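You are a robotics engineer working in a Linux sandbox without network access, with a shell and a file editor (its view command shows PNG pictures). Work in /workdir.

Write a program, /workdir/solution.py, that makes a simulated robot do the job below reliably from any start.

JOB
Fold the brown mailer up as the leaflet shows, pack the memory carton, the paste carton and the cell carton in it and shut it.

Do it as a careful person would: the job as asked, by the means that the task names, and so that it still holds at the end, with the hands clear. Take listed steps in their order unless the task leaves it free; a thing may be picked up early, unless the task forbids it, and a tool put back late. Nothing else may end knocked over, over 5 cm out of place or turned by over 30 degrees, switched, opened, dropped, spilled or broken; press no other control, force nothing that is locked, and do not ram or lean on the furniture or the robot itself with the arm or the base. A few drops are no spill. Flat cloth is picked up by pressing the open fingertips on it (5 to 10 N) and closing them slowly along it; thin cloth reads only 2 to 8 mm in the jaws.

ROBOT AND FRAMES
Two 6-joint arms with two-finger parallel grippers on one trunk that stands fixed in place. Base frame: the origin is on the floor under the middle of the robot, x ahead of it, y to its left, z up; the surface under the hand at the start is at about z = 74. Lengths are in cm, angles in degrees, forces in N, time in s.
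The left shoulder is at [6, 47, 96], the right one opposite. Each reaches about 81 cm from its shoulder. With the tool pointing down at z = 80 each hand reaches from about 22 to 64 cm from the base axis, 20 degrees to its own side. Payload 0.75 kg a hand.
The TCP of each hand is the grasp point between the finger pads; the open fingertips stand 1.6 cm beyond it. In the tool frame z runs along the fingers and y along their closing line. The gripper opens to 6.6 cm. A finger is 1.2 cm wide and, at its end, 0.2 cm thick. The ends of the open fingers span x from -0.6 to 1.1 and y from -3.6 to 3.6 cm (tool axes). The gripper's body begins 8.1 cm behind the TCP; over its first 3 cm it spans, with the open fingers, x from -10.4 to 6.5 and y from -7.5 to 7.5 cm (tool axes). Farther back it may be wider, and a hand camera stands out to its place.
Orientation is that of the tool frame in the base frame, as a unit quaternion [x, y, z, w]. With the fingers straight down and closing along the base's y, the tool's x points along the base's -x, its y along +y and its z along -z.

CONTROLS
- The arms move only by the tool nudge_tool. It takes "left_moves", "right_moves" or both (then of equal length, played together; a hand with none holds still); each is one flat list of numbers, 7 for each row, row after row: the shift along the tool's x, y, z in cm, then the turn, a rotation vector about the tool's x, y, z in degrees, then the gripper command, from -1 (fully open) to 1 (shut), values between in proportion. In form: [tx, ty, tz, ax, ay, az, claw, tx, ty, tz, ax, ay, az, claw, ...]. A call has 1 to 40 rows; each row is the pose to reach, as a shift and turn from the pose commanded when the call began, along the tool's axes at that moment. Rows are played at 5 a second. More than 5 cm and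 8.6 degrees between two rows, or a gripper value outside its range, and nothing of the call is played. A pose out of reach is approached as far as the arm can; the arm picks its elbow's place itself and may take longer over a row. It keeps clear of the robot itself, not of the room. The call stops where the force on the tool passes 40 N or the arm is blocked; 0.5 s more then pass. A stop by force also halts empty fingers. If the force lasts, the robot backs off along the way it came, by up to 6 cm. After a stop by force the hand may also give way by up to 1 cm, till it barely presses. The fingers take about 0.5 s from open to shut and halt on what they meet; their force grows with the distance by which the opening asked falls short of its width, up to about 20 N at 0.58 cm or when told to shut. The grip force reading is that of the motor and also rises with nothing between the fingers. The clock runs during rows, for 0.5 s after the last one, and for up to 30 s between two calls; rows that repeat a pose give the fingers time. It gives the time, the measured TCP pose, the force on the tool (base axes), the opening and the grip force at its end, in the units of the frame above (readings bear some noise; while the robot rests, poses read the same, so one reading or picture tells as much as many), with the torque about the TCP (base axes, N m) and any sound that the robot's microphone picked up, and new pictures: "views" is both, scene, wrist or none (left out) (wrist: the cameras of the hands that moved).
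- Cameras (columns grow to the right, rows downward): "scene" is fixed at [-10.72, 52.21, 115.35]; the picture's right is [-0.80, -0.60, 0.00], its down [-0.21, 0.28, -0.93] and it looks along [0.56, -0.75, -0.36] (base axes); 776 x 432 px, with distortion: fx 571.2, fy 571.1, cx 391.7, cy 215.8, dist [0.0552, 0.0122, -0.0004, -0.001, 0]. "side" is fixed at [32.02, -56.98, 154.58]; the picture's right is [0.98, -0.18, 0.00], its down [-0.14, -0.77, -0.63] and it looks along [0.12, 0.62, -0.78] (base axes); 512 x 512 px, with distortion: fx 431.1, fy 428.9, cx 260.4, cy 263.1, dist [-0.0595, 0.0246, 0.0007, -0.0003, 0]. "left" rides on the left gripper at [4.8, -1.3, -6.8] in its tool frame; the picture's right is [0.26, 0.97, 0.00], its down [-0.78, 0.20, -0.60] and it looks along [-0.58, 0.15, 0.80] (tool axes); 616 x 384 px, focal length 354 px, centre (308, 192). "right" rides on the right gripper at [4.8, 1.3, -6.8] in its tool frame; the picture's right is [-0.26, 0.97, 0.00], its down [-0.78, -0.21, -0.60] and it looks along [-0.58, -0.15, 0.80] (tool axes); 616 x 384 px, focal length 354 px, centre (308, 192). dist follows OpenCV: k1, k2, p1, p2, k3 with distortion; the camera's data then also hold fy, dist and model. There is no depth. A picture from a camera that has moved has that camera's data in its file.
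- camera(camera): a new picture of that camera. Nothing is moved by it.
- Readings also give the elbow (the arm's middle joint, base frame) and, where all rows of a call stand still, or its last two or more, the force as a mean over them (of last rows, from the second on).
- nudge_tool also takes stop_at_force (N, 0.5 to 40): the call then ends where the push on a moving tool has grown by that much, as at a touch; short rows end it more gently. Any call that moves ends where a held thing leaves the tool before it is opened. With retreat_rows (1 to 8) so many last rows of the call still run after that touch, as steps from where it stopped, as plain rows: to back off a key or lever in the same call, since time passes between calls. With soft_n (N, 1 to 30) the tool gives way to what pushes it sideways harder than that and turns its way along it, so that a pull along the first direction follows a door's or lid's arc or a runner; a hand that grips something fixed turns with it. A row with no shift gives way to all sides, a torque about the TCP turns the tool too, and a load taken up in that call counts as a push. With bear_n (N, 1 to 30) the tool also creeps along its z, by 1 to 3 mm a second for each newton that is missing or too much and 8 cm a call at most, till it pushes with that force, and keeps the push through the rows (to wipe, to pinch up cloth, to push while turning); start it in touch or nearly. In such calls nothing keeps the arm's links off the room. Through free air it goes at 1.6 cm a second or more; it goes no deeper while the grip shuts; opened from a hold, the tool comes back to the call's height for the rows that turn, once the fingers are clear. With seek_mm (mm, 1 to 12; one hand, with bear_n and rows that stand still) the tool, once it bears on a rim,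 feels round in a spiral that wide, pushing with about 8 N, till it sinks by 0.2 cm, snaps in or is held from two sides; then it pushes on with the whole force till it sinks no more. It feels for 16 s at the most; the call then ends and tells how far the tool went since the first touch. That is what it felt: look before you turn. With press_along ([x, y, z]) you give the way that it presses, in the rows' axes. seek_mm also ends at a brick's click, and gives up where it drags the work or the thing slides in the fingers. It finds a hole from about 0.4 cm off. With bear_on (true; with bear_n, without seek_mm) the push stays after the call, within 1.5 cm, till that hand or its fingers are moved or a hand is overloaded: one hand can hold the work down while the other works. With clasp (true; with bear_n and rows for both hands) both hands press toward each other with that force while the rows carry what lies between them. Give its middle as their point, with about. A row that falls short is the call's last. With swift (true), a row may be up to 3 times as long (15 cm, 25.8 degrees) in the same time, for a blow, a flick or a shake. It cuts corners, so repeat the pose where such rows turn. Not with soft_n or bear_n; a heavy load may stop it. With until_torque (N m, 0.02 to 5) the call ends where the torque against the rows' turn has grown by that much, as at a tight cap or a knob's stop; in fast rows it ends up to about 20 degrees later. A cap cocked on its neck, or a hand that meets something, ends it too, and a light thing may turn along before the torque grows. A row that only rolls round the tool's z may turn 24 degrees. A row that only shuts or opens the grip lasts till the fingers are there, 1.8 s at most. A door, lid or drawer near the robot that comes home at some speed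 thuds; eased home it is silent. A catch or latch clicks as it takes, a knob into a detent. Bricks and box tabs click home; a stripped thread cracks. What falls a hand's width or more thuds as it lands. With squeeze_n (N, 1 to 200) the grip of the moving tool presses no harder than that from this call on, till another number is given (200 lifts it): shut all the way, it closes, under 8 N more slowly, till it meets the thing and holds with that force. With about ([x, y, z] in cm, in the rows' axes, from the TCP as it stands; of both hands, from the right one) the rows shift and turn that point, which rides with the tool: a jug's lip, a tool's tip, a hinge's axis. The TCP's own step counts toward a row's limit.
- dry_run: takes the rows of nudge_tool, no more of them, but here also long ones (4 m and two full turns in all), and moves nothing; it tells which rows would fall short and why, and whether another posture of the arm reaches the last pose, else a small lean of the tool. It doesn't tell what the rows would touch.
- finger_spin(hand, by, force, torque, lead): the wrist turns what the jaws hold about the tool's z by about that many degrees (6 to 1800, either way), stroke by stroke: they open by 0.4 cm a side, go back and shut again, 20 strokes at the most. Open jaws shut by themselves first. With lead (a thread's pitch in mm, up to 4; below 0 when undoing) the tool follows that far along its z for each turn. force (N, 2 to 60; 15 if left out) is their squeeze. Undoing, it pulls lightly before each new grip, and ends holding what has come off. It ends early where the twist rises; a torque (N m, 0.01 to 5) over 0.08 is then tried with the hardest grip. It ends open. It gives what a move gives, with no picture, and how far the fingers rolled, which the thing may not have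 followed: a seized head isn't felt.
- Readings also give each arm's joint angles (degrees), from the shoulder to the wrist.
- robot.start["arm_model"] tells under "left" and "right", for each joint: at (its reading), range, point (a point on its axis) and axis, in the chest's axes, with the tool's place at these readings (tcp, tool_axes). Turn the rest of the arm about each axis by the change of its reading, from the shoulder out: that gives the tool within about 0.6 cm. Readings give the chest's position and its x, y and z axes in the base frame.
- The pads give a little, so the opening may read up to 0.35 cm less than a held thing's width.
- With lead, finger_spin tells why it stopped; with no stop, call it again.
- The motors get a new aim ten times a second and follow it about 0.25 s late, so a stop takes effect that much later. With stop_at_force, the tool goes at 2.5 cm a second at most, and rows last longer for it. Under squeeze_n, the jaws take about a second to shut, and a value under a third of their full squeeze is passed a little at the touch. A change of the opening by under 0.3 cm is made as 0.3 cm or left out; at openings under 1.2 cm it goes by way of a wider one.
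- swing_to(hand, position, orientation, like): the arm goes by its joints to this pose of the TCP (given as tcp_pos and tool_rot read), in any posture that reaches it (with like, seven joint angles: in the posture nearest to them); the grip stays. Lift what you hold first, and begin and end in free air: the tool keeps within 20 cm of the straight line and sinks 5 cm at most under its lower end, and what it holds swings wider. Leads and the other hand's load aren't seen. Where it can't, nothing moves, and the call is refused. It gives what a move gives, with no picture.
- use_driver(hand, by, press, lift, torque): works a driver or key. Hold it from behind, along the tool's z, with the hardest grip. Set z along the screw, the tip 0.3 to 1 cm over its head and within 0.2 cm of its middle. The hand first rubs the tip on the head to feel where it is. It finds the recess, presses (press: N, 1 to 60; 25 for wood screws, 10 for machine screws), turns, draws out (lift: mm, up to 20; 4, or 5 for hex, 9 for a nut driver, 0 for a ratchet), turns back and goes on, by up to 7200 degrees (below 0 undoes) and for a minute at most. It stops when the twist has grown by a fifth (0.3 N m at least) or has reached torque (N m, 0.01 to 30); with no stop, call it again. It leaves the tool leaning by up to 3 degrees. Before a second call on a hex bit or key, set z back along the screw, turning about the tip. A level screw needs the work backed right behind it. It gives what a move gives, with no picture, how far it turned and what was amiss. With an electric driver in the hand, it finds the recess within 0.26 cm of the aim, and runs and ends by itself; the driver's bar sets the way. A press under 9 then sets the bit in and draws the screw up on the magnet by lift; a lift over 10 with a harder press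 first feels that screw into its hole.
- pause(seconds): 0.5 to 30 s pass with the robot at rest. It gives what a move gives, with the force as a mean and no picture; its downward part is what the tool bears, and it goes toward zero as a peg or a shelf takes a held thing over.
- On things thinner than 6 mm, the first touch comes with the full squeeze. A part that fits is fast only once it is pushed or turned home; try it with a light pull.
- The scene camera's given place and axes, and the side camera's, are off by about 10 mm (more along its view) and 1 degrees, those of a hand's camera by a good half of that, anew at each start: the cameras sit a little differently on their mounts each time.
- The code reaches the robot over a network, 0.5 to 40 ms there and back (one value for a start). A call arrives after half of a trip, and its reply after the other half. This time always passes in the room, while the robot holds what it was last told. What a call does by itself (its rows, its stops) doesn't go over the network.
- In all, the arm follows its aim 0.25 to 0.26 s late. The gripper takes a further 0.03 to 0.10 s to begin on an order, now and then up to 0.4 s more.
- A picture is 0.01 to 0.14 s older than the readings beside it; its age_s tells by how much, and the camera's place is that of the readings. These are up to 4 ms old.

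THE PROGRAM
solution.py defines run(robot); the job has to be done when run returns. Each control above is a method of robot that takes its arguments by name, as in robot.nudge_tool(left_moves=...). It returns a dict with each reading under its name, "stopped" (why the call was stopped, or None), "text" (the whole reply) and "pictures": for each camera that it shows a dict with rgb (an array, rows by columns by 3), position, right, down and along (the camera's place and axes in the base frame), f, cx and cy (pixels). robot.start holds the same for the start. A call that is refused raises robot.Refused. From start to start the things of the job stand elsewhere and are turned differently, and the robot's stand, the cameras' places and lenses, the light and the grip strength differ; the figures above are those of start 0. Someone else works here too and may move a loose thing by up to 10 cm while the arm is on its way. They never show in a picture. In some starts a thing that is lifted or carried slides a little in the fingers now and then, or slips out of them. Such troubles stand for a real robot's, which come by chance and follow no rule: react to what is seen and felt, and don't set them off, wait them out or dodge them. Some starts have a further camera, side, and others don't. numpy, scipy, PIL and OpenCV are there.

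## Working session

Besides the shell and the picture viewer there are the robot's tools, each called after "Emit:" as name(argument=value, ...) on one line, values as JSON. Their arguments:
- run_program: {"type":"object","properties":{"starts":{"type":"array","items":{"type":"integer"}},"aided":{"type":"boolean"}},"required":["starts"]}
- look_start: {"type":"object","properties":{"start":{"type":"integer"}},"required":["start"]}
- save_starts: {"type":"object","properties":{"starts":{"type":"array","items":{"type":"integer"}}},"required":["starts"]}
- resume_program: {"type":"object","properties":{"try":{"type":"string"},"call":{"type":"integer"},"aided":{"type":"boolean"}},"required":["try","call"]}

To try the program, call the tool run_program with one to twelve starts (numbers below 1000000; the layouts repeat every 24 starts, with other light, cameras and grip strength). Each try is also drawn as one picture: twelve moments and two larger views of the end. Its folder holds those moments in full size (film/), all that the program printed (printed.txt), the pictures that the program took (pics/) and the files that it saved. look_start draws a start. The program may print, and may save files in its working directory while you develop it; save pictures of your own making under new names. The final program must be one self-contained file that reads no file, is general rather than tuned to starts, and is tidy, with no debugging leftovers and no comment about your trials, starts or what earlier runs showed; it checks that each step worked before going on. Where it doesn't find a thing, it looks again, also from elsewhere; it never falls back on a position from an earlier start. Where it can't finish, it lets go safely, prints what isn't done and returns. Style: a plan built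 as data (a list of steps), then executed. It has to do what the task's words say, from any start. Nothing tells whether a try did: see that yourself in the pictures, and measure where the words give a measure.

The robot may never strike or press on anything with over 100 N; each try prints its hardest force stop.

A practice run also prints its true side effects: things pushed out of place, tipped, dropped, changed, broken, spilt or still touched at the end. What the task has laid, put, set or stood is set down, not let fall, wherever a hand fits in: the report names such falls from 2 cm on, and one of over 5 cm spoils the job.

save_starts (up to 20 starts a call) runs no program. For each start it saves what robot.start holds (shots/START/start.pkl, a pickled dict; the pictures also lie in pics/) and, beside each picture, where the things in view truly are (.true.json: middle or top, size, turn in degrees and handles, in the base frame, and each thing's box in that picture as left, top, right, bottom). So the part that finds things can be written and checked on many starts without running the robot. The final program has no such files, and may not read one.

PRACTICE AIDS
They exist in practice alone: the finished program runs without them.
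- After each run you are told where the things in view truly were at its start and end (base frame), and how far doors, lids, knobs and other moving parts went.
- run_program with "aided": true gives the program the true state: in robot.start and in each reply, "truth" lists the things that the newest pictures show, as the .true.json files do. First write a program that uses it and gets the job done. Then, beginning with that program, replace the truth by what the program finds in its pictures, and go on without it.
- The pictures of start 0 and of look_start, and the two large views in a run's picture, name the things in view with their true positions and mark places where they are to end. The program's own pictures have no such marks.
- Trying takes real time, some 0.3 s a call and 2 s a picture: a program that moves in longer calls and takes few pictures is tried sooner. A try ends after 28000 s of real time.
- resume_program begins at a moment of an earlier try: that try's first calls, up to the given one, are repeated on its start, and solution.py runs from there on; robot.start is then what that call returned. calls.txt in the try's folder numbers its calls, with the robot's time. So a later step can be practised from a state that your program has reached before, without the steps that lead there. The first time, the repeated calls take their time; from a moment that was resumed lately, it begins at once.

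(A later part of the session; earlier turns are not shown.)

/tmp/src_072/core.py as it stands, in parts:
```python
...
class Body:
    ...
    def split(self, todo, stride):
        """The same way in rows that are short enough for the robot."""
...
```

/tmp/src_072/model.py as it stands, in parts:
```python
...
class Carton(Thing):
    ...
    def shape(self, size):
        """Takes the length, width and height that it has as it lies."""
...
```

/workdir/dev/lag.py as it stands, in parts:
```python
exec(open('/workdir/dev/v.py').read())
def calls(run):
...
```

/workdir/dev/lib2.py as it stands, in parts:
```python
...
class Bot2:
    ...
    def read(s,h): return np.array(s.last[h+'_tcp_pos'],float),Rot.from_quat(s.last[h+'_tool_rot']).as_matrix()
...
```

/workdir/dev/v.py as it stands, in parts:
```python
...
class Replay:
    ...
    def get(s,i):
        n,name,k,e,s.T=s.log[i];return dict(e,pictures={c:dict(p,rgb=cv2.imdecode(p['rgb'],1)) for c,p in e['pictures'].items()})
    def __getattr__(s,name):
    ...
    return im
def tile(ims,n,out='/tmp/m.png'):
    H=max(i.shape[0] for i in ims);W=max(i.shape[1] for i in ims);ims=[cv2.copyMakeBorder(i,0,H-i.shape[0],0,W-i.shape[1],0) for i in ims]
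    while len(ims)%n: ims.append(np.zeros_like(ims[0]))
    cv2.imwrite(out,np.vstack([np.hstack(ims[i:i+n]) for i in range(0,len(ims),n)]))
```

```bash
cd /workdir; cat src/fold.py
```

```text
# ---------------------------------------------------------------- a hand at work

class Worker:
    """One hand. Poses about the mailer are written for the left hand; the right one mirrors them."""

    def __init__(self, bench, side):
        self.bench, self.side, self.body, self.arm = bench, side, bench.body, bench.body[side]

    def pose(self, *args, **options):
        return frame_at(self.bench.mailer.place, self.side)(*args, **options)

    def move(self, *poses, **options):
        self.body.move(**options, **{self.side: list(poses)})

    def swing(self, pose, dwell=0):
        self.body.swing(dwell, **{self.side: pose})

    def choose(self, poses, *choices, **options):
        return self.body.choose(self.side, poses, *choices, **options)

    def own(self, panel):
        return f"{self.side} {panel}"

    def approach(self, pose):
        """Goes to a pose near the mailer. Unless the other hand holds it, it may have been moved meanwhile."""
        self.swing(pose, dwell=0 if self.bench.holder else 2)
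        if not self.bench.holder:
            self.bench.confirm(self.side)

    def expect(self, angles):
        """Names the creases about to be worked, each with the angles at which it may end; the likeliest first."""
        self.bench.outcomes = [dict(zip(angles, choice)) for choice in product(*angles.values())]

    def withdraw(self):
        self.bench.stand_by(self.side)
        self.bench.inspect()

    def touch(self, pose, force, step=0.4):
        self.move(pose.raised(1.6))
        self.move(pose.raised(0.5), pose.pushing(force), step=step, dwell=1)

    def loosen(self):
        """Comes away from whatever the hand touches or pinches."""
        hand = self.arm.goal
        if hand.tip[2] < TABLE + STAND_BY[0][2] - 1 or hand.shut or self.arm.width < 1:
            loose = hand.opened(min(self.arm.width + 3, OPEN) if hand.shut else hand.width)
            self.move(hand.raised(0), loose, loose, loose.backed(3).raised(1.5), loose.backed(7).raised(5), squeeze=200)

    def let_go(self):
        self.loosen()
        self.bench.stand_by(self.side)


def release(bench):
    if bench.holder:
        worker, bench.holder = bench.holder[0], None
        worker.let_go()


def steer(bench, goal):
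    """One stage of the blank's way to a place, with fingertips that press on it."""
    body, force = bench.body, 9
    end, ways = next_stage(bench, bench.mailer.place[:3], goal, hindrance(bench, *bench.cartons.values()))
    body.swing(2, **{side: way[0].raised(6) for side, way in ways.items()})
    bench.confirm(*ways)
    body.move(**{side: way[0].raised(1.5) for side, way in ways.items()})
    body.move(step=0.4, dwell=1, **{side: [way[0].raised(0.5), way[0].pushing(force)] for side, way in ways.items()})
    body.move(step=1, dwell=1, **{side: [
        replace(hand, push=force * (ahead / max(2 * np.linalg.norm(ahead), 0.2) - (0, 0, 1)))
        for hand, ahead in zip(way, np.gradient([hand.tip for hand in way], axis=0))] for side, way in ways.items()})
    body.move(**{side: [way[-1].pushing(force), way[-1].raised(0.7), way[-1].raised(6)] for side, way in ways.items()})
    bench.mailer.place[:3] = end
    bench.stand_by(*ways)
    bench.inspect()


# ---------------------------------------------------------------- folding
# Folded card springs back, so each crease is bent well past its place and kept there a while.

ENDS = {"back": 1, "front": -1}
EAR_LENGTH = 4.55


class Folder(Worker):
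    """The holds and strokes that make the box."""

    def hold(self, way):
        release(self.bench)
        way(self)
        self.bench.holder = self, way
        self.bench.inspect()

    def press(self, spot, angles, force):
        self.approach(self.pose((*spot, 6), aim(*angles)))
        self.touch(self.pose((*spot, 0.35), aim(*angles)), force)

    def press_floor(self):
        """Bears on the floor with the hand turned so that both walls can rise beside it."""
        def poses(camera):
            return [self.pose((-1.5, 1, z), aim(-80, 45, camera)) for z in (0.35, 6)]

        self.press((-1.5, 1), (-80, 45, *self.choose(poses, (15, 25, 0, 35, -12, 45))), 14)

    def press_side(self):
        self.press((1, 13.5), (-90, 43, 180), 18)

    def press_rim(self):
        """Bears on the side wall's top with both fingertips, beside the lid's way."""
        def pose(y, z, inward=0.0, down=0.0):
            return self.pose((-0.7, y, z), aim(-90, 40, -90), 5.8, push=(0, -inward, -down))

        self.approach(pose(12, 12))
        self.move(pose(8.3, 8.5))
        self.move(pose(8.3, 7.4), pose(8.2, 6.9, 2, 12), step=0.4, dwell=2)

    def wall_grip(self, width, part=0.0, place=None):
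        """Jaws round the front wall, `part` of the way from upright to how it leans; between the wings once they are bent."""
        frame = frame_at(self.bench.mailer.place if place is None else place, self.side)
        lean = part * 5 * cos(self.bench.folds["front wall"])
        y, tilt = (-2, 25) if self.bench.folds[self.own("wing")] > 45 else (3, 40)
        return frame((-WALL_X - lean, y, 4.2), aim(-90, tilt, 90), width, shut=width <= CARD)

    def pinch_wall(self, force=8):
        grip = self.wall_grip
        self.approach(grip(4, 1).raised(9))
        self.move(grip(4, 1).raised(3), grip(4, 1), grip(2.5, 0.5), grip(1.5))
        self.move(grip(CARD), dwell=3)
        self.move(grip(CARD).pushing(force), dwell=1)
        if not 0.1 < self.arm.width < 0.7:
            raise Failed("the front wall isn't between the fingers")

    def drag_box(self, goal):
        self.pinch_wall(force=0)
        before = self.bench.mailer.folded({})
        start = before.place[:3]
        places = np.linspace(start, start + (*(goal - start)[:2], wrap(goal[2] - start[2])), 6)
        self.move(*(self.wall_grip(CARD, place=place) for place in places), step=1, turn=4, dwell=3)
        self.bench.mailer.place[:3] = places[-1]
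        self.bench.take_along(before)
        self.let_go()
        self.bench.inspect()

    def ear_frame(self, end, x, wall=None):
        """Axes on the crease of an ear: y out along the flat ear, z off its wall."""
        name, sign = f"{end} wall", SIDES[self.side]
        axes, shift = self.bench.mailer.folded({} if wall is None else {name: wall}).frames()[name]
        return Frame(shift + axes @ vec(x * ENDS[end], EAR_Y * sign, 0), axes * (1, sign, 1))

    def scoop_ear(self, end):
        """One fingertip stands by the crease; the other takes the ear's edge, close to the table, and turns it up."""
        def pose(lean, angle=-2.5, shut=False):
            axes = rot_x(angle) @ rot_y(-lean) @ aim(90, 0, 180)
            return self.ear_frame(end, 8)((0, -1.3, CARD), axes, EAR_LENGTH + 0.9 if shut else OPEN, -1, shut=shut)

        pose = partial(pose, *self.choose(lambda lean: [pose(lean), pose(lean, 38, True)], (0, 5, 10, 15, -8)))
        self.approach(pose().raised(6))
        self.expect({self.own(f"{end} ear"): (17, 0)})
        self.touch(pose(), 10, step=0.3)
        self.move(pose(shut=True).pushing(10), dwell=6, squeeze=7)
        self.move(*(pose(angle, True).pushing(10) for angle in (-5, -5, 38)), turn=7.5)
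        loose = replace(pose(38), width=OPEN)
        self.move(loose.raised(1), loose.raised(1), loose.raised(6), squeeze=200)
        self.withdraw()

    def lift_wall(self, end):
        """Slips a finger under the bent ear, pinches it, and lifts its wall by it."""
        ear, wall = (self.bench.folds[name] for name in (self.own(f"{end} ear"), f"{end} wall"))
        along, top, rest = aim(-90, 40, 180)[:, 2], 65, 29

        def edge(angle):
            return vec(0, EAR_LENGTH * cos(angle), CARD / 2 + EAR_LENGTH * sin(angle))

        def under(x, pitch, angle=ear, out=0.0, up=0.0):
            tip = edge(angle) + along * min((edge(ear)[2] - CARD) / cos(40), 2) + (0, out, up)
            return self.ear_frame(end, x)(tip, aim(-90, 40, 180) @ rot_y(pitch * ENDS[end]), 3.3, 1)

        def grip(x, pitch, angle, width=CARD, force=0.0):
            return self.ear_frame(end, x, angle)((0, 1.22, 1.6), aim(-90, 40, 180) @ rot_y(pitch * ENDS[end]),
                                                 width, 0, (0, 0, force), width <= CARD)

        way = self.choose(lambda *way: [under(*way, out=2.2), grip(*way, wall), grip(*way, top)],
                          (8.2, 7.2), (25, 18, 10, 2))
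        under, grip = partial(under, *way), partial(grip, *way)
        self.approach(under(out=2.2, up=6))
        self.expect({f"{end} wall": (27, 14, 0), self.own(f"{end} ear"): (24, 5)})
        self.move(under(out=2.2, up=1.5))
        self.move(under(out=2.2, up=0.3), under(out=1.2), under(out=-0.3),
                  *(under(angle) for angle in (25, 35) if angle > ear), grip(wall, 2), step=0.7)
        self.move(grip(wall), dwell=3)
        self.move(*(grip(angle, force=4) for angle in np.linspace(wall + 7, top, 9)), dwell=1)
        self.move(*(grip(top + (rest - top) * part, force=4 - 4 * part) for part in np.linspace(0, 1, 6)))
        loose = grip(rest, 2.5)
        self.move(loose, loose, loose.backed(4), loose.backed(4).raised(5))
        self.withdraw()

    def fork(self, angle, force=0.0, y=None, gap=0.0, low=True, width=4.0):
        """Open jaws round the side of the lid, whose back rests on one fingertip."""
        radius = 8.6 if low else np.interp(angle, (30, 88, 114), (18, 18.6, 8.6))
        y = np.interp(angle, (60, 90), (6.2 if low else 4, 6.2)) if y is None else y
        along = aim(np.interp(angle, (30, 88, 114, 143), (-70, -90, -82, -80)),
                    np.interp(angle, (88, 114, 143), (64, 58, 56)), 0)[:, 2]
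        normal = vec(-sin(angle), 0, cos(angle))
        tip = vec(WALL_X + radius * cos(angle), y, CARD / 2 + radius * sin(angle)) - (CARD / 2 + gap) * normal
        return self.pose(tip, facing(along, normal), width, -1, normal * force)

    def sweep_back(self, top=143, seconds=15):
        """Leads the back wall over by the lid: far out while it is low, near its crease from upright on."""
        folds = self.bench.folds
        low = folds["back wall"] > 55
        start = folds["back wall"] + folds["lid"] * (0.3 if low else 0.65)
        fork = partial(self.fork, low=low, width=5 if top < 100 else 4)
        self.approach(fork(start, y=17 if low else 12, gap=2).raised(4))
        self.expect({"back wall": (86, 72, 58, 43, 28), "lid": (0, 20), **({self.own("back ear"): (0,)} if top > 100 else {})})
        self.move(fork(start, y=15 if low else 11, gap=2), fork(start, gap=2), fork(start))
        self.move(*(fork(angle, min((angle - start) / 20, np.interp(angle, (90, 114, 140), (1.5, 2.8, 4))))
                    for angle in np.linspace(start, top, 2 + int((top - start) / 7))), step=2)
        self.body.wait(seconds)
        self.move(*(fork(angle, (angle - 83) / 25, low=True) for angle in np.linspace(top, 83, 2 + (top - 83) // 9)),
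                  fork(83, gap=2, low=True), fork(83, y=16, gap=2, low=True))
        self.withdraw()

    def sweep_front(self, top=143, seconds=10):
        """The shut fingers push the front wall over from outside."""
        def pose(angle, force=0.0, gap=0.0):
            x, z = ((6.22 * cos(angle) + 0.45, 6.22 * sin(angle) - 1.3) if angle <= 90 else
                    (4.9 * cos(angle) + 0.45 * sin(angle), 4.9 * sin(angle) - 0.35 * cos(angle)))
            return self.pose((-WALL_X - x - gap, -5, CARD / 2 + z), aim(0, 22, 180),
                             push=force * vec(sin(angle), 0, cos(angle)))

        start = self.bench.folds["front wall"]
        self.approach(pose(start, gap=1).raised(7))
        self.expect({"front wall": (84, 65, 46, 28), self.own("front ear"): (0,)})
        self.move(pose(start, gap=1))
        self.move(*(pose(angle, min(4, (angle - start) / 9)) for angle in np.linspace(start, top, 12)))
        self.body.wait(seconds)
        self.move(*(pose(angle, (angle - 85) / 17) for angle in np.linspace(top, 85, 5)[1:]),
                  pose(78, gap=1), pose(78, gap=1).raised(9))
        self.withdraw()

    def fold_ear(self, end):
        """The shut fingers lead an ear in about its crease. At the back they begin low, since the
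        wall gives way, and the gripper has to be in front of the lid's wing before it goes in."""
        sign, back = ENDS[end], end == "back"
        hinge = 5.3 + 2.5 * cos(self.bench.folds[f"{end} wall"])

        def pose(angle, force=0.0, gap=0.55, out=0.0):
            radius, z, tilt, azimuth = (np.interp(angle, (20, 42, 75), values) for values in (
                (3.7, 3.4, 3.1), (1.9, 2, 3.3), (54, 55, 60), (-86, -78, -72)))
            x = np.interp(angle, (60, 130), (hinge, 6.4))
            if not back:
                x, z, tilt, azimuth = hinge, 3.5, 61, -90
            y = EAR_Y + out + radius * cos(angle) + 0.3 * sin(angle)
            return self.pose((sign * (x - radius * sin(angle) + gap * cos(angle)), y, z), aim(azimuth, tilt, azimuth - 90),
                             push=-force * vec(sign * cos(angle), sin(angle), 0))

        self.approach(pose(0, gap=2.4, out=3.5).raised(5))
        self.expect({self.own(f"{end} ear"): (92, 65, 35, 5), f"{end} wall": (70, 85) if back else (88,)})
        self.move(pose(0, gap=2.4, out=3).raised(0.5), pose(0, gap=2.2), step=2)
        self.move(pose(0, 2.5), pose(20, 2.5), pose(42, 2.5), step=1.2, dwell=1)
        self.move(*(pose(angle, 2) for angle in np.linspace(58, 162 if back else 138, 7)), step=1.2)
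        self.body.wait(8)
        self.move(*map(pose, (135, 120, 105, 85, 70)), pose(70).backed(6), pose(70).backed(7).raised(6), step=1.2)
        self.withdraw()

    def lift_side(self):
        """A finger pad takes the flat side's outer edge and lifts it by friction."""
        def pose(y, z, inward=0.0, down=0.0):
            return self.pose((-2.5, y, z), aim(-90, 20, 180), 3, 1, (0, -inward, -down))

        def arc(angle, force=0.0, out=0.0):
            radius = np.interp(angle, (0, 3, 6, 10, 15, 22, 30, 60), (12.98, 12.96, 12.9, 12.75, 12.5, 12.2, 12, 11.8))
            return pose(SIDE_Y + radius * cos(angle) + out, 0.1 + radius * sin(angle),
                        force * cos(angle), force * sin(angle) / 2)

        self.approach(pose(EDGE_Y + 1.2, 6))
        self.expect({self.own("outer wall"): (32, 16, 0)})
        self.touch(pose(EDGE_Y + 1.2, 0.1), 2)
        self.move(pose(EDGE_Y + 1, 0.1, 1.5, 2), pose(EDGE_Y, 0.1, 1.5, 2), pose(EDGE_Y, 0.1, 4, 2), step=0.3, dwell=1)
        self.move(*(arc(angle, 4) for angle in (1, 3, 6, 10, 15, 22, 30, 41, 52, 63, 74)), dwell=5)
        self.move(arc(59, out=1.2), arc(44, out=2.5), arc(29, out=3.7), arc(29, out=3.7).raised(4))
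        self.withdraw()

    def roll_pose(self, lean, outer, top, inner, force=2.5, gap=0.0):
        """One fingertip on the inner wall's back; the other comes to lie outside the outer wall."""
        angle = outer + top + inner
        along = np.interp(angle, (55, 140, 200, 235), (3.2, 3.2, 4, 4.2))
        y, z, _ = (vec(SIDE_Y, CARD / 2, 0) + (TOP_Y - SIDE_Y) * heading(outer) + (INNER_Y - TOP_Y) * heading(outer + top)
                   + along * heading(angle) + (CARD / 2 + 0.26 * max(sin(angle), 0) + gap) * heading(angle - 90))
        tilt = np.interp(angle, (55, 120, 200, 250), (45, 32, 14, 0))
        axes = rot_y(np.interp(angle, (55, 150), (0, -lean))) @ aim(-90, tilt, 180)
        return self.pose((-0.7, y, max(z, CARD)), axes, np.interp(angle, (125, 170, 195, 225), (0, 6, 6, 4.4)), -1,
                         force * vec(0, -sin(angle), cos(angle)))

    def roll_side(self):
        """Rolls the side wall up and over the ears, pinches it flat and slides its tab home."""
        def pinch(lean, y, z, tilt, width, force, shut=True):
            return self.pose((-0.7, y, z), rot_y(-lean) @ aim(-90, tilt, 180), width, -1, (0, force, 0), shut)

        lean, = self.choose(lambda lean: [pinch(lean, 6, 2.1, -6, 2.9, 0)], (21, 25, 29, 33))
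        pinch, roll = partial(pinch, lean), partial(self.roll_pose, lean)
        creases = [self.own(name) for name in ("outer wall", "wall top", "inner wall")]
        start, clicks = vec(*(self.bench.folds[name] for name in creases)), self.body.clicks
        under, out = roll(*start, 0, 1.5), self.bench.mailer.axes[:, 1] * SIDES[self.side]
        self.approach(under.moved(5.5 * out).raised(5))
        self.bench.outcomes = [dict(zip(creases, angles)) for angles in (
            (90, 85, 95), (70, 60, 70), (47, 53, 44), (40, 25, 20), (25, 5, 10))]
        self.move(under.moved(4 * out).raised(0.5), under)
        self.move(*(roll(*start + vec(91 - start[0], 8, 8) * part, 1.5 * part) for part in np.linspace(0, 1, 5)), step=1.5)
        self.move(*(roll(91, top, 12) for top in (45, 60, 75, 85)), step=1.5)
        self.move(*(roll(91, 90, inner) for inner in (20, 32, 45)), step=1)
        self.move(pinch(5.4, 2.7, 0, 4, 2, False), pinch(6.3, 2.1, -6, 2.9, 3, False), step=1)
        self.move(pinch(6.6, 2.1, -6, 2.4, 3), dwell=3)
        self.move(pinch(7.6, 2.6, 0, 1.4, 5), pinch(8, 3, 5, 1, 5), turn=3, dwell=3)
        self.move(pinch(8, 2.6, 0, 1, 0), dwell=1)
        self.move(pinch(8, 2.6, 0, 1, 0), dwell=3, squeeze=7)
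        self.move(pinch(8, 1.4, 0, 1, 0).pushing(16), step=0.3, dwell=3)
        loose = self.arm.goal.opened(3)
        self.move(*[pinch(8, 1.4, 0, 1, 0)] * 2, loose, loose, loose.backed(7), loose.backed(7).raised(4), squeeze=200)
        if self.body.clicks > clicks:
            self.bench.lock(self.side)
        self.withdraw()

    def seat_side(self):
        """Presses on the rolled wall's top till its tab clicks into the slot."""
        top, clicks = self.pose((0, 8.5, 6.7), rot_y(-21) @ aim(-90, 0, 180)), self.body.clicks
        self.approach(top.raised(6))
        self.touch(top, 10)
        self.move(top.pushing(14), dwell=3)
        self.move(top.raised(1), top.raised(6))
        self.withdraw()
        if self.body.clicks > clicks or self.bench.folds[self.own("outer wall")] > 84:
            self.bench.lock(self.side)

    def fold_wing(self):
        def pose(angle, force=0.0, gap=0.55, radius=4.3):
            azimuth = np.interp(angle, (20, 110), (-90, -70))
            tip = WALL_X - radius * sin(angle) + gap * cos(angle), WING_Y + radius * cos(angle) + 0.4 * sin(angle), 11.6
            return self.pose(tip, aim(azimuth, 75, azimuth - 90), push=-force * heading(angle))

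        self.approach(pose(0, gap=2, radius=9))
        self.expect({self.own("wing"): (98, 75, 50, 25, 0)})
        self.move(pose(0, gap=2))
        self.move(*(pose(angle, 2.7) for angle in np.linspace(0, 158, 13)), step=1.3)
        self.body.wait(8)
        self.move(*map(pose, (150, 130, 110, 90, 75)), pose(75).backed(5), step=1.5)
        self.withdraw()

    def view_profile(self):
        """Withdraws by way of a place from which the lid and the tuck show from the side."""
        self.swing(self.pose((1, 17, 16), aim(-90, 30, 75), OPEN), dwell=3)
        profile = self.bench.view(self.side)
        self.bench.stand_by(self.side)
        self.bench.track([profile, *map(self.bench.view, self.bench.mounts)])

    def fold_tuck(self):
        """Pinches the tuck from above and turns it forward."""
        def pose(lean, lid, tuck, force=0.0, width=CARD):
            axes = rot_y(-lid - tuck - min(force, max(tuck, 0))) @ aim(-90, lean, 90)
            return self.pose(on_tuck(lid, tuck, 2) + (0, 2, 0), axes, width, shut=width <= CARD).pushing(force)

        lid, tuck = self.bench.folds["lid"], self.bench.folds["tuck"]
        way = np.linspace((lid, tuck), (-3, 96), 14)
        pose = partial(pose, *self.choose(lambda lean: [pose(lean, *angles) for angles in way], (0, 6, 12, 18)))
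        self.approach(self.pose(on_tuck(lid, tuck, 7.3) + (0, 2, 0), aim(-35, max(tuck + 10, 20), 90), 5))
        self.expect({"tuck": (55, 30, 5), "lid": (0, 15)})
        self.move(pose(lid, tuck, width=4))
        self.move(pose(lid, tuck), dwell=3)
        self.move(*(pose(*angles, 4) for angles in way))
        self.body.wait(10)
        self.move(pose(-2, 90, 3), pose(-1, 75, 2), pose(0, 60))
        loose = pose(0, 60, width=4)
        self.move(loose, loose, loose.backed(7))
        self.view_profile()

    def shut_lid(self):
        """Open jaws straddle the corner of lid and tuck, bend the tuck in and lead it
        behind the front wall; then the fingertip that rests on the lid presses it shut."""
        def corner(lean, lid, tuck, gap, force):
            tilt, spot = max(0, lid - 25), on_tuck(lid, tuck, 3.8, CARD / 2)
            depth = CARD / 2 - (spot - on_tuck(lid, tuck, 0)) @ vec(cos(lid), 0, sin(lid))
            axes = rot_y(-tilt) @ aim(-90, lean, 90)
            return self.pose(spot, axes, depth / cos(lid - tilt) + gap, -1).pushing(force)

        start, tucks = np.clip(self.bench.folds["lid"], 0, 54), np.linspace(self.bench.folds["tuck"] + 5, 118, 5)
        caught = max(start, 25)
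        lean, = self.choose(lambda lean: [corner(lean, start, tucks[0], 0.6, 0).backed(5)], (0, 6, 12, 18))
        corner = partial(corner, lean)
        self.approach(corner(start, tucks[0], 0.6, 0).backed(5))
        self.expect({"lid": (90, 78, 62, 45, 28, 10), "tuck": (92, 60)})
        self.move(corner(start, tucks[0], 0.6, 0).backed(1),
                  *(corner(start, tuck, 0.6, force) for tuck, force in zip(tucks, (0, 3, 4, 5, 6))),
                  *(corner(lid, 120, 0.4, 6) for lid in np.linspace(start, caught, 4)[1:]), step=1.2)
        self.move(corner(caught, 122, -0.2, 4), squeeze=11, dwell=3)
        self.move(*(corner(lid, 122, -0.2, 4) for lid in np.linspace(caught, 64, 6)[1:]), step=1.5)
        self.move(self.on_lid(68, 4, 15, 4.2), self.on_lid(70, 5, 0, 4.8), self.on_lid(76, 5, 0), squeeze=200, step=1.2)
        release(self.bench)
        self.push_lid(80, 12)

    def on_lid(self, lid, force, tilt=8, width=OPEN):
        return self.pose(on_tuck(lid, 0, 6.5 - LID_LENGTH, CARD / 2), rot_y(-tilt) @ aim(-90, 7, 90), width, 1,
                         -force * vec(cos(lid), 0, sin(lid)))

    def push_lid(self, lid, force):
        self.move(self.on_lid(lid, 7), self.on_lid(90, force), step=1.2, dwell=5)
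        self.body.wait(5)
        self.move(*(self.on_lid(90, 0).raised(height) for height in (0, 1, 9)))
        self.view_profile()

    def press_lid(self):
        """Presses home a lid whose tuck is in."""
        lid = self.bench.folds["lid"]
        self.approach(self.on_lid(lid, 0).raised(6))
        self.expect({"lid": (90, lid)})
        self.move(self.on_lid(lid, 0).raised(1))
        self.push_lid(lid, 18)


def on_tuck(lid, tuck, along, off=0.0):
    """A point `along` the tuck from its crease and `off` its back, with the back wall upright."""
    def way(angle):
        return vec(-sin(angle), 0, cos(angle))

    return (vec(WALL_X, 0, CARD / 2 + WALL_HEIGHT) + LID_LENGTH * way(lid)
            + along * way(lid + tuck) + off * way(lid + tuck - 90))
```

```bash
cd /workdir; cat src/pack.py src/plan.py
```

```text
# ---------------------------------------------------------------- moving the cartons

# Where each carton lies in the box, clear of the lid's tuck and wings: x, y, and
# by how much the hand leans off the side wall. The longest is put against the back wall.
SLOTS = {"memory": (0.4, -0.55, 0), "paste": (0.7, -4.85, -12), "cell": (0.6, 4.35, 12)}
LEANS = (15, 8, 0, -10, 25, -20, 35, -30, 45, -40)
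PACKING_LEANS = (15, 12, 18)
CARRY_HEIGHT, RIM_HEIGHT = 3.2, 9.0

# Ways past the standing lid: places in the mailer's frame, each with a least height.
DETOURS = [[(-3, 0, 11)], [(-6, 0, 16)]] + [
    [(x, y * sign, 0) for x, y in spots] for sign in SIDES.values()
    for spots in ([(5, 25)], [(-9, 18)], [(-3, 19)], [(7, 27), (-7, 24)], [(-7, 24), (7, 27)])]


def grip(carton, lean, flip, spare=0.0):
    """Jaws across the carton's width, leaning along its length; open by `spare`, or shut."""
    tip = carton.point(0.6 * cos(flip) * sin(lean) / cos(lean), 0, 0.35)
    return Hand(tip, carton.axes @ aim(flip, lean, flip), min(carton.size[1] + spare, OPEN), shut=not spare)


class Packer(Worker):
    """The moves of a hand with a carton."""

    def room(self, name=None, load=0.0):
        """Rates poses by their distance from the mailer and the other cartons.
        The gripper may come low only over the free table."""
        things = [self.bench.mailer] + [carton for carton in self.bench.cartons.values() if carton.name != name]
        points = np.vstack([thing.gather("rim")[::2] for thing in things] + [self.bench.mailer.gather("spread")])
        points = points[points[:, 2] > TABLE + 0.6]

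        def rate(hands):
            corners = np.vstack([hand.tcp + HAND_CORNERS @ hand.axes.T for hand in hands])
            if look_up(self.bench.clutter, corners[corners[:, 2] < TABLE + 5]).any():
                return -1.0
            return clearance(hands, points, load) - 0.2

        return rate

    def can_grip(self, carton, lean, flip, room, margin=0.15):
        hand = grip(carton, lean, flip, 2.2)
        poses = [hand, hand.raised(RIM_HEIGHT)]
        return self.arm.ease(poses) > margin and room(poses) > margin

    def grips(self, carton, room, leans=LEANS, margin=0.15):
        return (way for way in product(leans, (0, 180))
                if (self.side, carton.name, *way) not in self.bench.barred and self.can_grip(carton, *way, room, margin))

    def travel(self, goal, room, heights=(0, 6, 14), dwell=0):
        """Swings to a pose, round or over the mailer where that is in the way."""
        start = self.arm.goal

        def stations(height, detour, part):
            first, last = start.raised(height), goal.raised(max(start.tip[2] + height - goal.tip[2], 0) if height else 0)
            level, mailer = max(first.tip[2], last.tip[2]) - TABLE, self.bench.mailer
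            axes = mailer.axes @ aim(0, 15, 0) if part is None else first.toward(last, part).axes
            between = [replace(goal, tip=mailer.point(x, y, max(z, level)), axes=axes) for x, y, z in detour]
            return [first, *between, last, goal] if height else [*between, goal]

        def poses(*way):
            stops = [start, *stations(*way)]
            if self.arm.ease(stops[1:-1]) < 0:
                return stops
            return [hand for a, b in zip(stops, stops[1:]) for hand in self.arm.flight(a, b)]

        *stops, last = stations(*self.choose(poses, heights, [[], *DETOURS], (0.5, None, 0, 1), room=room))
        for stop in stops:
            self.swing(stop)
        self.swing(last, dwell)

    def come_to(self, name, hand):
        """Hovers over a pose at the carton, and makes sure that the carton is still there."""
        carton = self.bench.cartons[name]
        before, room = carton.place.copy(), self.room(name)

        def hover(ahead, height):
            return [hand.moved(hand.axes[:, 0] * (ahead, ahead, 0)).backed(3).raised(height)]

        self.bench.step_aside(OTHER[self.side])
        self.travel(*hover(*self.choose(hover, (2.5, 0), (4, 2), room=room)), room, dwell=3)
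        self.bench.look_at_carton(name, self.side)
        if not near(carton.place, before - (0, 0, 180 * round((before[2] - carton.place[2]) / 180), 0, 0, 0), 2):
            raise Failed(f"the {name} carton has been moved")

    def feel_grip(self, carton):
        if abs(self.arm.width - carton.size[1] + 0.1) > 0.5:
            raise Failed(f"the {carton.name} carton isn't between the fingers")

    def pick(self, carton, lean, flip, height):
        self.move(grip(carton, lean, flip, 2.2).raised(2.5), dwell=1)
        self.move(grip(carton, lean, flip, 2.2), step=0.8, dwell=1)
        self.move(grip(carton, lean, flip), dwell=4)
        self.feel_grip(carton)
        self.body.carrying = True
        self.move(grip(carton, lean, flip).raised(height), step=1.5, dwell=1)
        self.feel_grip(carton)

    def put_down(self, hand, spare):
        """Sets the carton down and eases the grip before it opens, lest the fingers fly apart."""
        self.move(hand.raised(0.8), step=1.5)
        self.move(hand.pushing(3), step=0.4, dwell=2, squeeze=6)
        self.body.carrying = False
        self.move(hand.opened(hand.width), dwell=1)
        self.move(hand.opened(min(hand.width + spare, OPEN)), dwell=3, squeeze=200)

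    @contextmanager
    def carrying(self, name, lean, flip, height):
        """Picks a carton up, and puts it back if it can't be brought to its place.
        A grip with which there was no way is not tried again."""
        carton = self.bench.cartons[name]
        try:
            self.come_to(name, grip(carton, lean, flip, 2.2))
            origin = carton.at(*carton.place)
            self.pick(carton, lean, flip, height)
            yield
            self.bench.barred.clear()
        except Failed as trouble:
            if isinstance(trouble, Unreachable):
                self.bench.barred.add((self.side, name, lean, flip))
            if self.body.carrying:
                carton.place[:], home = origin.place, grip(origin, lean, flip)
                self.bench.lost.add(name)
                self.body.wait(0.5)
                self.feel_grip(carton)
                self.move(replace(self.arm.goal, shut=True).raised(max(TABLE + height - self.arm.goal.tip[2], 0)))
                self.travel(home.raised(height), self.room(name))
                self.put_down(home, 2.2)
                self.bench.lost.remove(name)
            raise
        finally:
            self.body.carrying = False

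    def leave(self, name):
        """Rises from a carton that has been let go, and sees how it lies."""
        hand = self.arm.goal
        self.move(hand.backed(3), hand.backed(4).raised(4.5), step=1.5, dwell=2)
        self.bench.look_at_carton(name, self.side)
        self.retire(name)

    def retire(self, name):
        self.travel(stand_by_pose(self.side), self.room(name))
        self.bench.stand_by(OTHER[self.side])

    def escape(self):
        """Goes to stand by from wherever a trouble has left the hand."""
        try:
            self.travel(stand_by_pose(self.side), self.room())
        except Unreachable:
            self.bench.stand_by(self.side)

    def seek(self, name):
        """Looks for a carton in the box and, if it isn't there, all over the table."""
        bench, views = self.bench, []
        if bench.locked:
            bench.step_aside(OTHER[self.side])
            for y in (3, -3):
                self.travel(self.pose((-2, y, 11), aim(0, 15, 0), OPEN), self.room(name), dwell=3)
                views.append(bench.view(self.side))
            self.retire(name)
        if views and bench.find_carton(name, views, bench.mailer.place, 9) or bench.find_carton(name, bench.survey()):
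            bench.lost.remove(name)

    def carry(self, name, way, place):
        carton = self.bench.cartons[name]
        hand = grip(carton.at(*place), *way)
        with self.carrying(name, *way, CARRY_HEIGHT):
            self.travel(hand.raised(CARRY_HEIGHT), self.room(name, carton.size[0]), heights=(0, 5))
            self.feel_grip(carton)
            self.put_down(hand, 2.2)
        carton.place[:] = *place, 0, 0, 0
        self.leave(name)

    def sliding_poses(self, carton, place, lean):
        out = carton.origin - shoulder(self.side)
        azimuth = np.degrees(np.arctan2(out[1], out[0]))
        return [Hand(vec(*spot, TABLE + carton.size[2]), aim(azimuth, lean, azimuth + 180))
                for spot in (carton.place[:2], place[:2])]

    def slide(self, name, lean, place):
        """Draws a carton over the table with the shut fingers pressing on its top."""
        carton = self.bench.cartons[name]
        self.come_to(name, self.sliding_poses(carton, place, lean)[0].opened(OPEN))
        start, end = self.sliding_poses(carton, place, lean)
        self.touch(start, 6)
        self.move(*(replace(hand, push=2.5 * unit(end.tip - start.tip) - (0, 0, 6)) for hand in (start, end)), step=1, dwell=1)
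        self.move(end.pushing(6), end.raised(1.5))
        carton.place[:3] = place
        self.move(end.raised(2.5).opened(OPEN))
        self.leave(name)

    def pack(self, name, way):
        """Brings a carton over the box, sees how the two lie to each other, and lowers it into its slot."""
        bench, carton = self.bench, self.bench.cartons[name]
        home, y, roll = SLOTS[name]

        def lying(x, height=0.0):
            return carton.at(*bench.mailer.point(x, y, 0)[:2], bench.mailer.place[2],
                             CARD + height + carton.size[1] / 2 * abs(sin(roll)), 0, roll)

        with self.carrying(name, *way, RIM_HEIGHT):
            self.travel(grip(lying(-2, RIM_HEIGHT), way[0], 0), self.room(name, carton.size[0]), heights=(0,), dwell=3)
            self.feel_grip(carton)
            carton.place[:] = lying(-2, RIM_HEIGHT).place
            bench.look_at_load(name, self.side)
            bench.inspect([camera for camera in bench.mounts if camera != OTHER[self.side]])
            slid = self.arm.now().tip - grip(carton, way[0], 0).tip

            def hand(x, height=0.0):
                return grip(lying(x, height), way[0], 0).moved(slid)

            self.move(hand(0.1, RIM_HEIGHT), step=1, dwell=2)
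            self.move(hand(0.1, 2), hand(home, 1), step=1)
            self.feel_grip(carton)
            self.put_down(hand(home), 0.6)
        carton.place[:] = *lying(home).place[:3], CARD, 0, 0
        bench.laid.add(name)
        loose = self.arm.goal
        self.move(loose.backed(3), loose.backed(9), loose.backed(10).opened(OPEN), step=1.5, dwell=2)
        bench.inspect([camera for camera in bench.mounts if camera != OTHER[self.side]])
        bench.look_at_carton(name, self.side)
        self.retire(name)


def open_table(bench, name, margin):
    """The cells at least `margin` from the other cartons, and clear of the mailer and the table's edges."""
    others = covered(*(carton.gather("corners") for carton in bench.cartons.values() if carton.name != name))
    return ~grown(~bench.tables, 0.5) & ~grown(others, margin) & ~grown(footprint(bench.mailer), 1.5)


def find_carry(bench, packers, carton, area, suits):
    """The handiest move that brings a carton to a place in the area that suits, if there is one."""
    room, options = packers[0].room(carton.name), []
    places = free_places(carton, area & open_table(bench, carton.name, 2.5), carton.place[2] + np.arange(-180, 180, 20))
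    cost = np.linalg.norm((places - carton.place[:3]) * (1, 1, 0.04), axis=1) + 20 * ~look_up(bench.table, places)
    for packer in packers:
        for lean, flip in list(packer.grips(carton, room))[:4]:
            wrists = laid_out(-(WRIST_TO_TCP + 1.6) * sin(lean) * heading(flip)[None], places)[:, 0]
            within = np.linalg.norm(wrists - shoulder(packer.side)[:2], axis=1) < 58
            options += [(cost[k] + 0.3 * abs(lean - 15), packer, (lean, flip), places[k]) for k in np.flatnonzero(within)]
    for _, packer, way, place in sorted(options, key=lambda option: option[0]):
        moved = carton.at(*place)
        if packer.can_grip(moved, *way, room, 0.3) and suits(moved):
            return partial(packer.carry, carton.name, way, place)
    return None


def find_slide(bench, packers, carton):
    """The shortest slide that brings a carton to where a hand can grip it, if there is one."""
    room, lane = packers[0].room(carton.name), open_table(bench, carton.name, 1) | grown(footprint(carton), 1)
    places, rim = free_places(carton, lane, carton.place[2:3]), carton.at(0, 0, 0).gather("rim")[::4]
    places = places[look_up(lane, laid_out(rim, np.linspace(carton.place[:3], places, 12))).all((0, 2))]
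    places = places[np.argsort(np.hypot(*(places - carton.place[:3])[:, :2].T))][:150]
    for leans, place, packer in product((LEANS[:4], LEANS), places, packers):
        if any(packer.grips(carton.at(*place), room, leans, 0.7)):
            with suppress(Unreachable):
                lean, = packer.choose(partial(packer.sliding_poses, carton, place), (30, 40, 50, 57), room=room)
                return partial(packer.slide, carton.name, lean, place)
    return None


def find_move(bench, packers, name, area, suits=lambda carton: True):
    """A move that brings a carton to a place in the area that suits, or else nearer to a hand that can."""
    carton, room = bench.cartons[name], packers[0].room(name)
    idle = [packer for packer in packers if not any(packer.grips(carton, room))]
    if len(idle) == len(packers):
        return find_slide(bench, packers, carton)
    move = find_carry(bench, packers, carton, area, suits)
    if move or not idle:
        return move
    return find_carry(bench, packers, carton, bench.table & within_reach(idle[0].side, 68),
                      lambda moved: any(idle[0].grips(moved, room, LEANS[:5], 0.6)))


# ---------------------------------------------------------------- the plan

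@dataclass
class Step:
    """`act` is tried till `done` holds; the steps that it needs are seen to before each try."""
    what: str
    act: Callable
    done: Callable
    needs: tuple = ()
    tries: int = 3
    vital: bool = True


def take_stock(bench):
    """Finds the blank and the cartons, learns the robot's errors from them and chooses where to work."""
    views = bench.survey()
    bench.find_mounts(views)
    search(bench.mailer, views, np.arange(24, 68, 2), np.arange(-48, 20, 2), np.arange(0, 360, 10))
    if not bench.calibrate(views, (6, 5, 4, 3, 2, 1.5, 1, 0.7, 0.5, 0.4)):
        raise Failed("the blank isn't in sight")
    for name in CARTONS:
        if not bench.find_carton(name, views):
            raise Failed(f"the {name} carton isn't in sight")
    bench.table, bench.tables = bare_tables(views, bench.mailer, bench.cartons.values())
    bench.flat_place, bench.clutter = flat_place(bench), hindrance(bench) > 0


def measure_up(bench):
    """Learns the robot's errors anew at the place where it will fold."""
    if not bench.calibrate(bench.survey(), (2, 1.5, 1, 0.7, 0.5, 0.4)):
        raise Failed("the blank isn't in sight")


def make_first(moves):
    move = next(filter(None, moves), None)
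    if move is None:
        raise Failed("there is no way to move a carton")
    move()


def make_plan(bench):
    folders = {side: Folder(bench, side) for side in SIDES}
    packers = [Packer(bench, side) for side in ("right", "left")]
    left, right, packer = folders["left"], folders["right"], packers[0]

    def folded(*marks):
        """Whether any of the creases, given with an angle each, has passed it."""
        return lambda: any(bench.folds[name] > angle for name, angle in marks)

    hands_off = Step("let go of the mailer", partial(release, bench), lambda: not bench.holder)
    in_sight = Step("look for a carton", lambda: packer.seek(min(bench.lost)), lambda: not bench.lost)

    def in_the_way():
        area = ~grown(~work_area(bench), 0.5)
        return [name for name, carton in bench.cartons.items() if (footprint(carton) & area).any()]

    def clear_one():
        area = ~grown(work_area(bench), 0.5)
        far = [name for name, carton in bench.cartons.items()
               if not any(any(hand.grips(carton, hand.room(name))) for hand in packers)]
        make_first(find_move(bench, packers, name, area) for name in far + in_the_way())

    def placed(goal, slack):
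        """The step that keeps the mailer at the place that `goal` gives."""
        def act():
            if bench.folds["front wall"] < 60:
                steer(bench, goal())
            else:
                folders["left" if bench.mailer.place[1] > WORK[1] + 3 else "right"].drag_box(goal())

        return Step("bring the mailer to its place", act, lambda: near(bench.mailer.place, goal(), slack), (hands_off,), 9)

    at_flat_place, at_box_place = placed(lambda: bench.flat_place, 1.8), placed(lambda: WORK, 1.2)

    def held(folder, way, needs=(at_box_place,)):
        return Step("hold the mailer", partial(folder.hold, way), lambda: bench.holder == (folder, way), needs)

    def steadied(side):
        return held(folders[OTHER[side]], Folder.pinch_wall)

    ears_bent = {end: Step(f"bend up the {end} ear", partial(right.scoop_ear, end),
                           folded((f"right {end} ear", 10), (f"{end} wall", 17)), (hands_off, at_flat_place), 6)
                 for end in ENDS}
    walls_lifted = {end: Step(f"lift the {end} wall", partial(right.lift_wall, end), folded((f"{end} wall", 17)),
                              (ears_bent[end], held(left, Folder.press_floor, (at_flat_place,))))
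                    for end in ENDS}

    def ear_in(side, end):
        return Step(f"fold the {side} {end} ear in", partial(folders[side].fold_ear, end),
                    folded((f"{side} {end} ear", 76), (f"{side} outer wall", 15)), (steadied(side),))

    def side_wall(side):
        folder, outer = folders[side], f"{side} outer wall"
        lifted = Step(f"lift the {side} side", folder.lift_side, folded((outer, 18)), (steadied(side),))
        upright = Step("set the back wall upright", partial(folder.sweep_back, 92, 3),
                       folded(("back wall", 82)), (steadied(side),), tries=1, vital=False)
        rolled = Step(f"roll the {side} side wall over", folder.roll_side,
                      lambda: bench.folds[outer] > 80 and bench.folds[f"{side} wall top"] > 50,
                      (lifted, upright, steadied(side)))
        return Step(f"lock the {side} side wall", folder.seat_side, lambda: side in bench.locked, (rolled,))

    def unpacked():
        return [name for name in CARTONS if name not in bench.laid or not bench.mailer.holds(bench.cartons[name])]

    def packing_move(name):
        """The move that packs a carton or brings it nearer to the packing hand, if there is one.
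        One that has slipped into the box is laid anew if the fingers fit round it."""
        grips = partial(packer.grips, room=packer.room(name), leans=PACKING_LEANS)
        for way in grips(bench.cartons[name]):
            return partial(packer.pack, name, way)
        if bench.mailer.holds(bench.cartons[name]):
            return partial(bench.laid.add, name)
        return find_move(bench, packers, name, within_reach("right", 68), lambda moved: any(grips(moved, margin=0.5)))

    side_held = held(left, Folder.press_side, (at_flat_place,))
    tuck_bent = Step("bend the tuck", right.fold_tuck, folded(("tuck", 40)), (held(left, Folder.press_rim),))
    rim_held = held(left, Folder.press_rim, ())
    return [
        Step("find the things", partial(take_stock, bench), lambda: bench.table is not None),
        Step("move the cartons out of the way", clear_one, lambda: not (bench.lost or in_the_way()), (in_sight,), 14),
        placed(lambda: bench.flat_place, 1),
        Step("measure up", partial(measure_up, bench), lambda: len(bench.blanks) > 1),
        *ears_bent.values(),
        *walls_lifted.values(),
        Step("raise the back wall", right.sweep_back, folded(("back wall", 70)), (side_held,)),
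        at_box_place,
        Step("raise the front wall", right.sweep_front, folded(("front wall", 74)), (held(left, Folder.press_side),)),
        ear_in("left", "back"), ear_in("left", "front"), ear_in("right", "front"), ear_in("right", "back"),
        side_wall("right"), side_wall("left"),
        Step("pack the cartons", lambda: make_first(map(packing_move, unpacked())),
             lambda: not (bench.lost or unpacked()), (hands_off, in_sight, at_box_place), 20),
        *(Step(f"bend the {side} wing in", folders[side].fold_wing, folded((f"{side} wing", 88)), (steadied(side),))
          for side in ("right", "left")),
        tuck_bent,
        Step("shut the lid", right.shut_lid, folded(("lid", 72)), (tuck_bent, rim_held)),
        Step("press the lid home", right.press_lid, folded(("lid", 84))),
    ]


def recover(bench):
    """Lets go of everything and looks at what there is. The hand that holds the mailer
    goes last; else the one goes first that is farther over on the other's side."""
    holding, bench.holder = bench.holder and bench.holder[0].side, None
    hands = [Packer(bench, side) for side in SIDES]
    hands.sort(key=lambda hand: (hand.side == holding, SIDES[hand.side] * (hand.arm.goal.tip[1] - WORK[1])))
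    for hand in hands:
        with suppress(Failed):
            hand.loosen()
        for _ in range(3):
            with suppress(Failed):
                hand.escape()
                break
    if bench.table is not None:
        with suppress(Failed):
            bench.seek_mailer()


def achieve(bench, step):
    """Does a step and what it needs. False if it can't be done."""
    for _ in range(step.tries):
        if step.done():
            return True
        if not all(achieve(bench, need) for need in step.needs):
            return False
        try:
            if not step.done():
                step.act()
        except Failed as trouble:
            print(f"Trouble with '{step.what}': {trouble}.")
            recover(bench)
    return step.done() or not step.vital


def run(robot):
    bench = Bench(robot)
    plan = make_plan(bench)
    for index, step in enumerate(plan):
        if not achieve(bench, step):
            recover(bench)
            print("Not done:", "; ".join(later.what for later in plan[index:]))
            return
    print("The mailer is folded, packed and shut.")
```

```bash
cd /workdir; ls runs/072_start157/pics | awk -F_ '$1>=50 && $1<=60' | grep png; ls runs/072_start144/pics | awk -F_ '$1>=166 && $1<=184' | grep png; ls runs/072_start147/pics | awk -F_ '$1>=24 && $1<=37' | grep png
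```

```text
054_right.png
166_right.png
168_left.png
169_right.png
172_left.png
173_right.png
175_left.png
176_right.png
179_right.png
180_scene.png
026_left.png
027_right.png
031_left.png
```

```bash
cd /workdir; cat > /tmp/t.py <<'E'
import cv2,glob,numpy as np,sys
fs=sys.argv[1:]
ims=[cv2.imread(f) for f in fs]
H=max(i.shape[0] for i in ims);W=max(i.shape[1] for i in ims)
ims=[cv2.putText(cv2.copyMakeBorder(i,0,H-i.shape[0],0,W-i.shape[1],0),f.split('/')[1]+' '+f.split('/')[-1],(5,18),0,.6,(0,255,255),2) for i,f in zip(ims,fs)]
while len(ims)%2: ims.append(np.zeros_like(ims[0]))
cv2.imwrite('/tmp/m.png',np.vstack([np.hstack(ims[i:i+2]) for i in range(0,len(ims),2)]))
E
python3 /tmp/t.py runs/072_start157/pics/054_right.png runs/072_start147/pics/026_left.png runs/072_start147/pics/031_left.png runs/072_start144/pics/169_right.png; sed -n 1,14p runs/072_start147/log.txt | cut -c1-300; grep -A3 '^#166' runs/072_start144/log.txt | cut -c1-400
```

```text
#0 find the things
  #24 memory 0.99 [35.2,18.8,90.7,0.0,0.0,0.0] e[-0.0,-0.0,0.0,0.7] tilt0
  #24 memory/side 0.41 [35.1,18.5,110.2,0.0,0.0,0.0] e[-0.1,-0.3,1.3,20.2] tilt0
  #24 paste 0.98 [58.3,9.5,225.1,0.0,0.0,0.0] e[-0.2,0.3,0.0,0.1] tilt0
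  #24 paste/side 0.73 [58.1,9.6,45.4,0.0,0.0,0.0] e[-0.4,0.4,0.4,0.4] tilt0
  #24 cell 0.94 [46.0,20.0,203.2,0.0,0.0,0.0] e[0.0,0.1,0.0,0.2] tilt0
  #24 cell/side 0.47 [46.4,19.2,204.1,0.0,0.0,0.0] e[0.4,-0.7,1.0,1.1] tilt0
#24 move the cartons out of the way
  #27 paste 0.97 [58.3,9.5,224.3,0.0,0.0,0.0] e[-0.2,0.3,0.0,-0.7] tilt0
  #34 paste 0.60 [54.8,12.2,224.8,0.0,0.0,0.0] e[-2.5,1.7,-0.4,-0.2] tilt90
  #36 paste 0.50 [57.5,10.5,44.5,0.0,0.0,0.0] e[0.2,0.0,-0.4,-0.5] tilt90
  #36 paste/side 0.98 [57.1,10.8,44.8,0.0,0.0,0.0] e[-0.2,0.3,0.0,-0.2] tilt90
#38 move the cartons out of the way
  #41 paste/side 0.97 [57.1,10.8,44.4,0.0,0.0,0.0] e[-0.2,0.3,0.0,-0.6] tilt90
#166 bend up the front ear
  #169 t286 cpu0.6 M[38.7,-10.0,-1.0] e[-0.1,-0.1,0.4] 
  #174 stopped in row 2 (right hand): the force on the tool passed its limit at 40 N (the readings are from after the
  #174 FAILED stopped in row 2 (right hand): the force on the tool passed its limit at 40 N (the readings are from after the stop); the commanded pose is now the measured one
```

View /tmp/m.png

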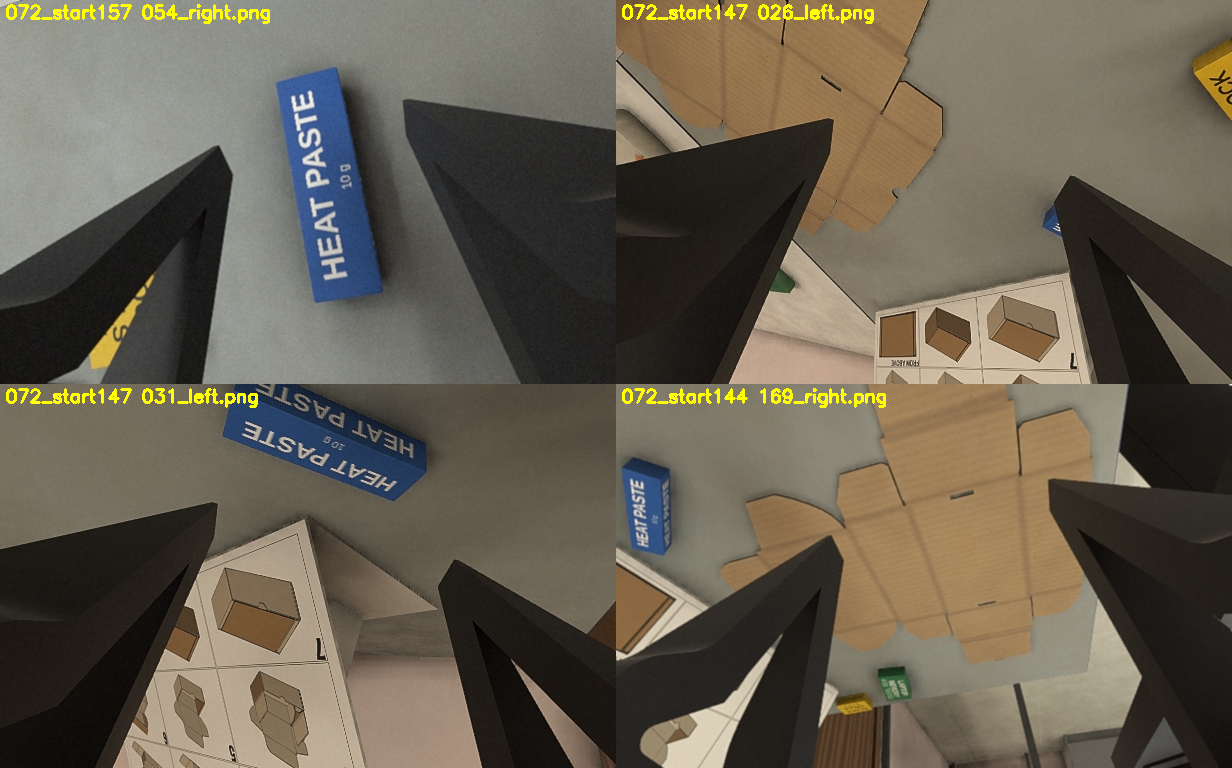

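```bash
cd /workdir; sed -n 54,60p runs/072_start157/calls.txt; head -58 runs/072_start157/calls.txt | grep -c camera; cat > /tmp/p.py <<'E'
exec(open('/workdir/dev/v.py').read())
R=Replay(sys.argv[1]);ims=[]
for n in map(int,sys.argv[2:]):
    for c,p in R.get(n)['pictures'].items(): ims.append(cv2.putText(p['rgb'][:,:,::-1].copy(),f'{n} {c}',(5,18),0,.6,(0,255,255),2))
tile(ims,2)
E
OMP_NUM_THREADS=1 python3 /tmp/p.py 072_start157 56 377 378 390
```

```text
54 117.3 s nudge_tool
55 119.5 s nudge_tool
56 119.5 s camera
57 124.3 s nudge_tool
58 126.8 s nudge_tool
59 129.6 s nudge_tool
60 131.5 s nudge_tool
20
```

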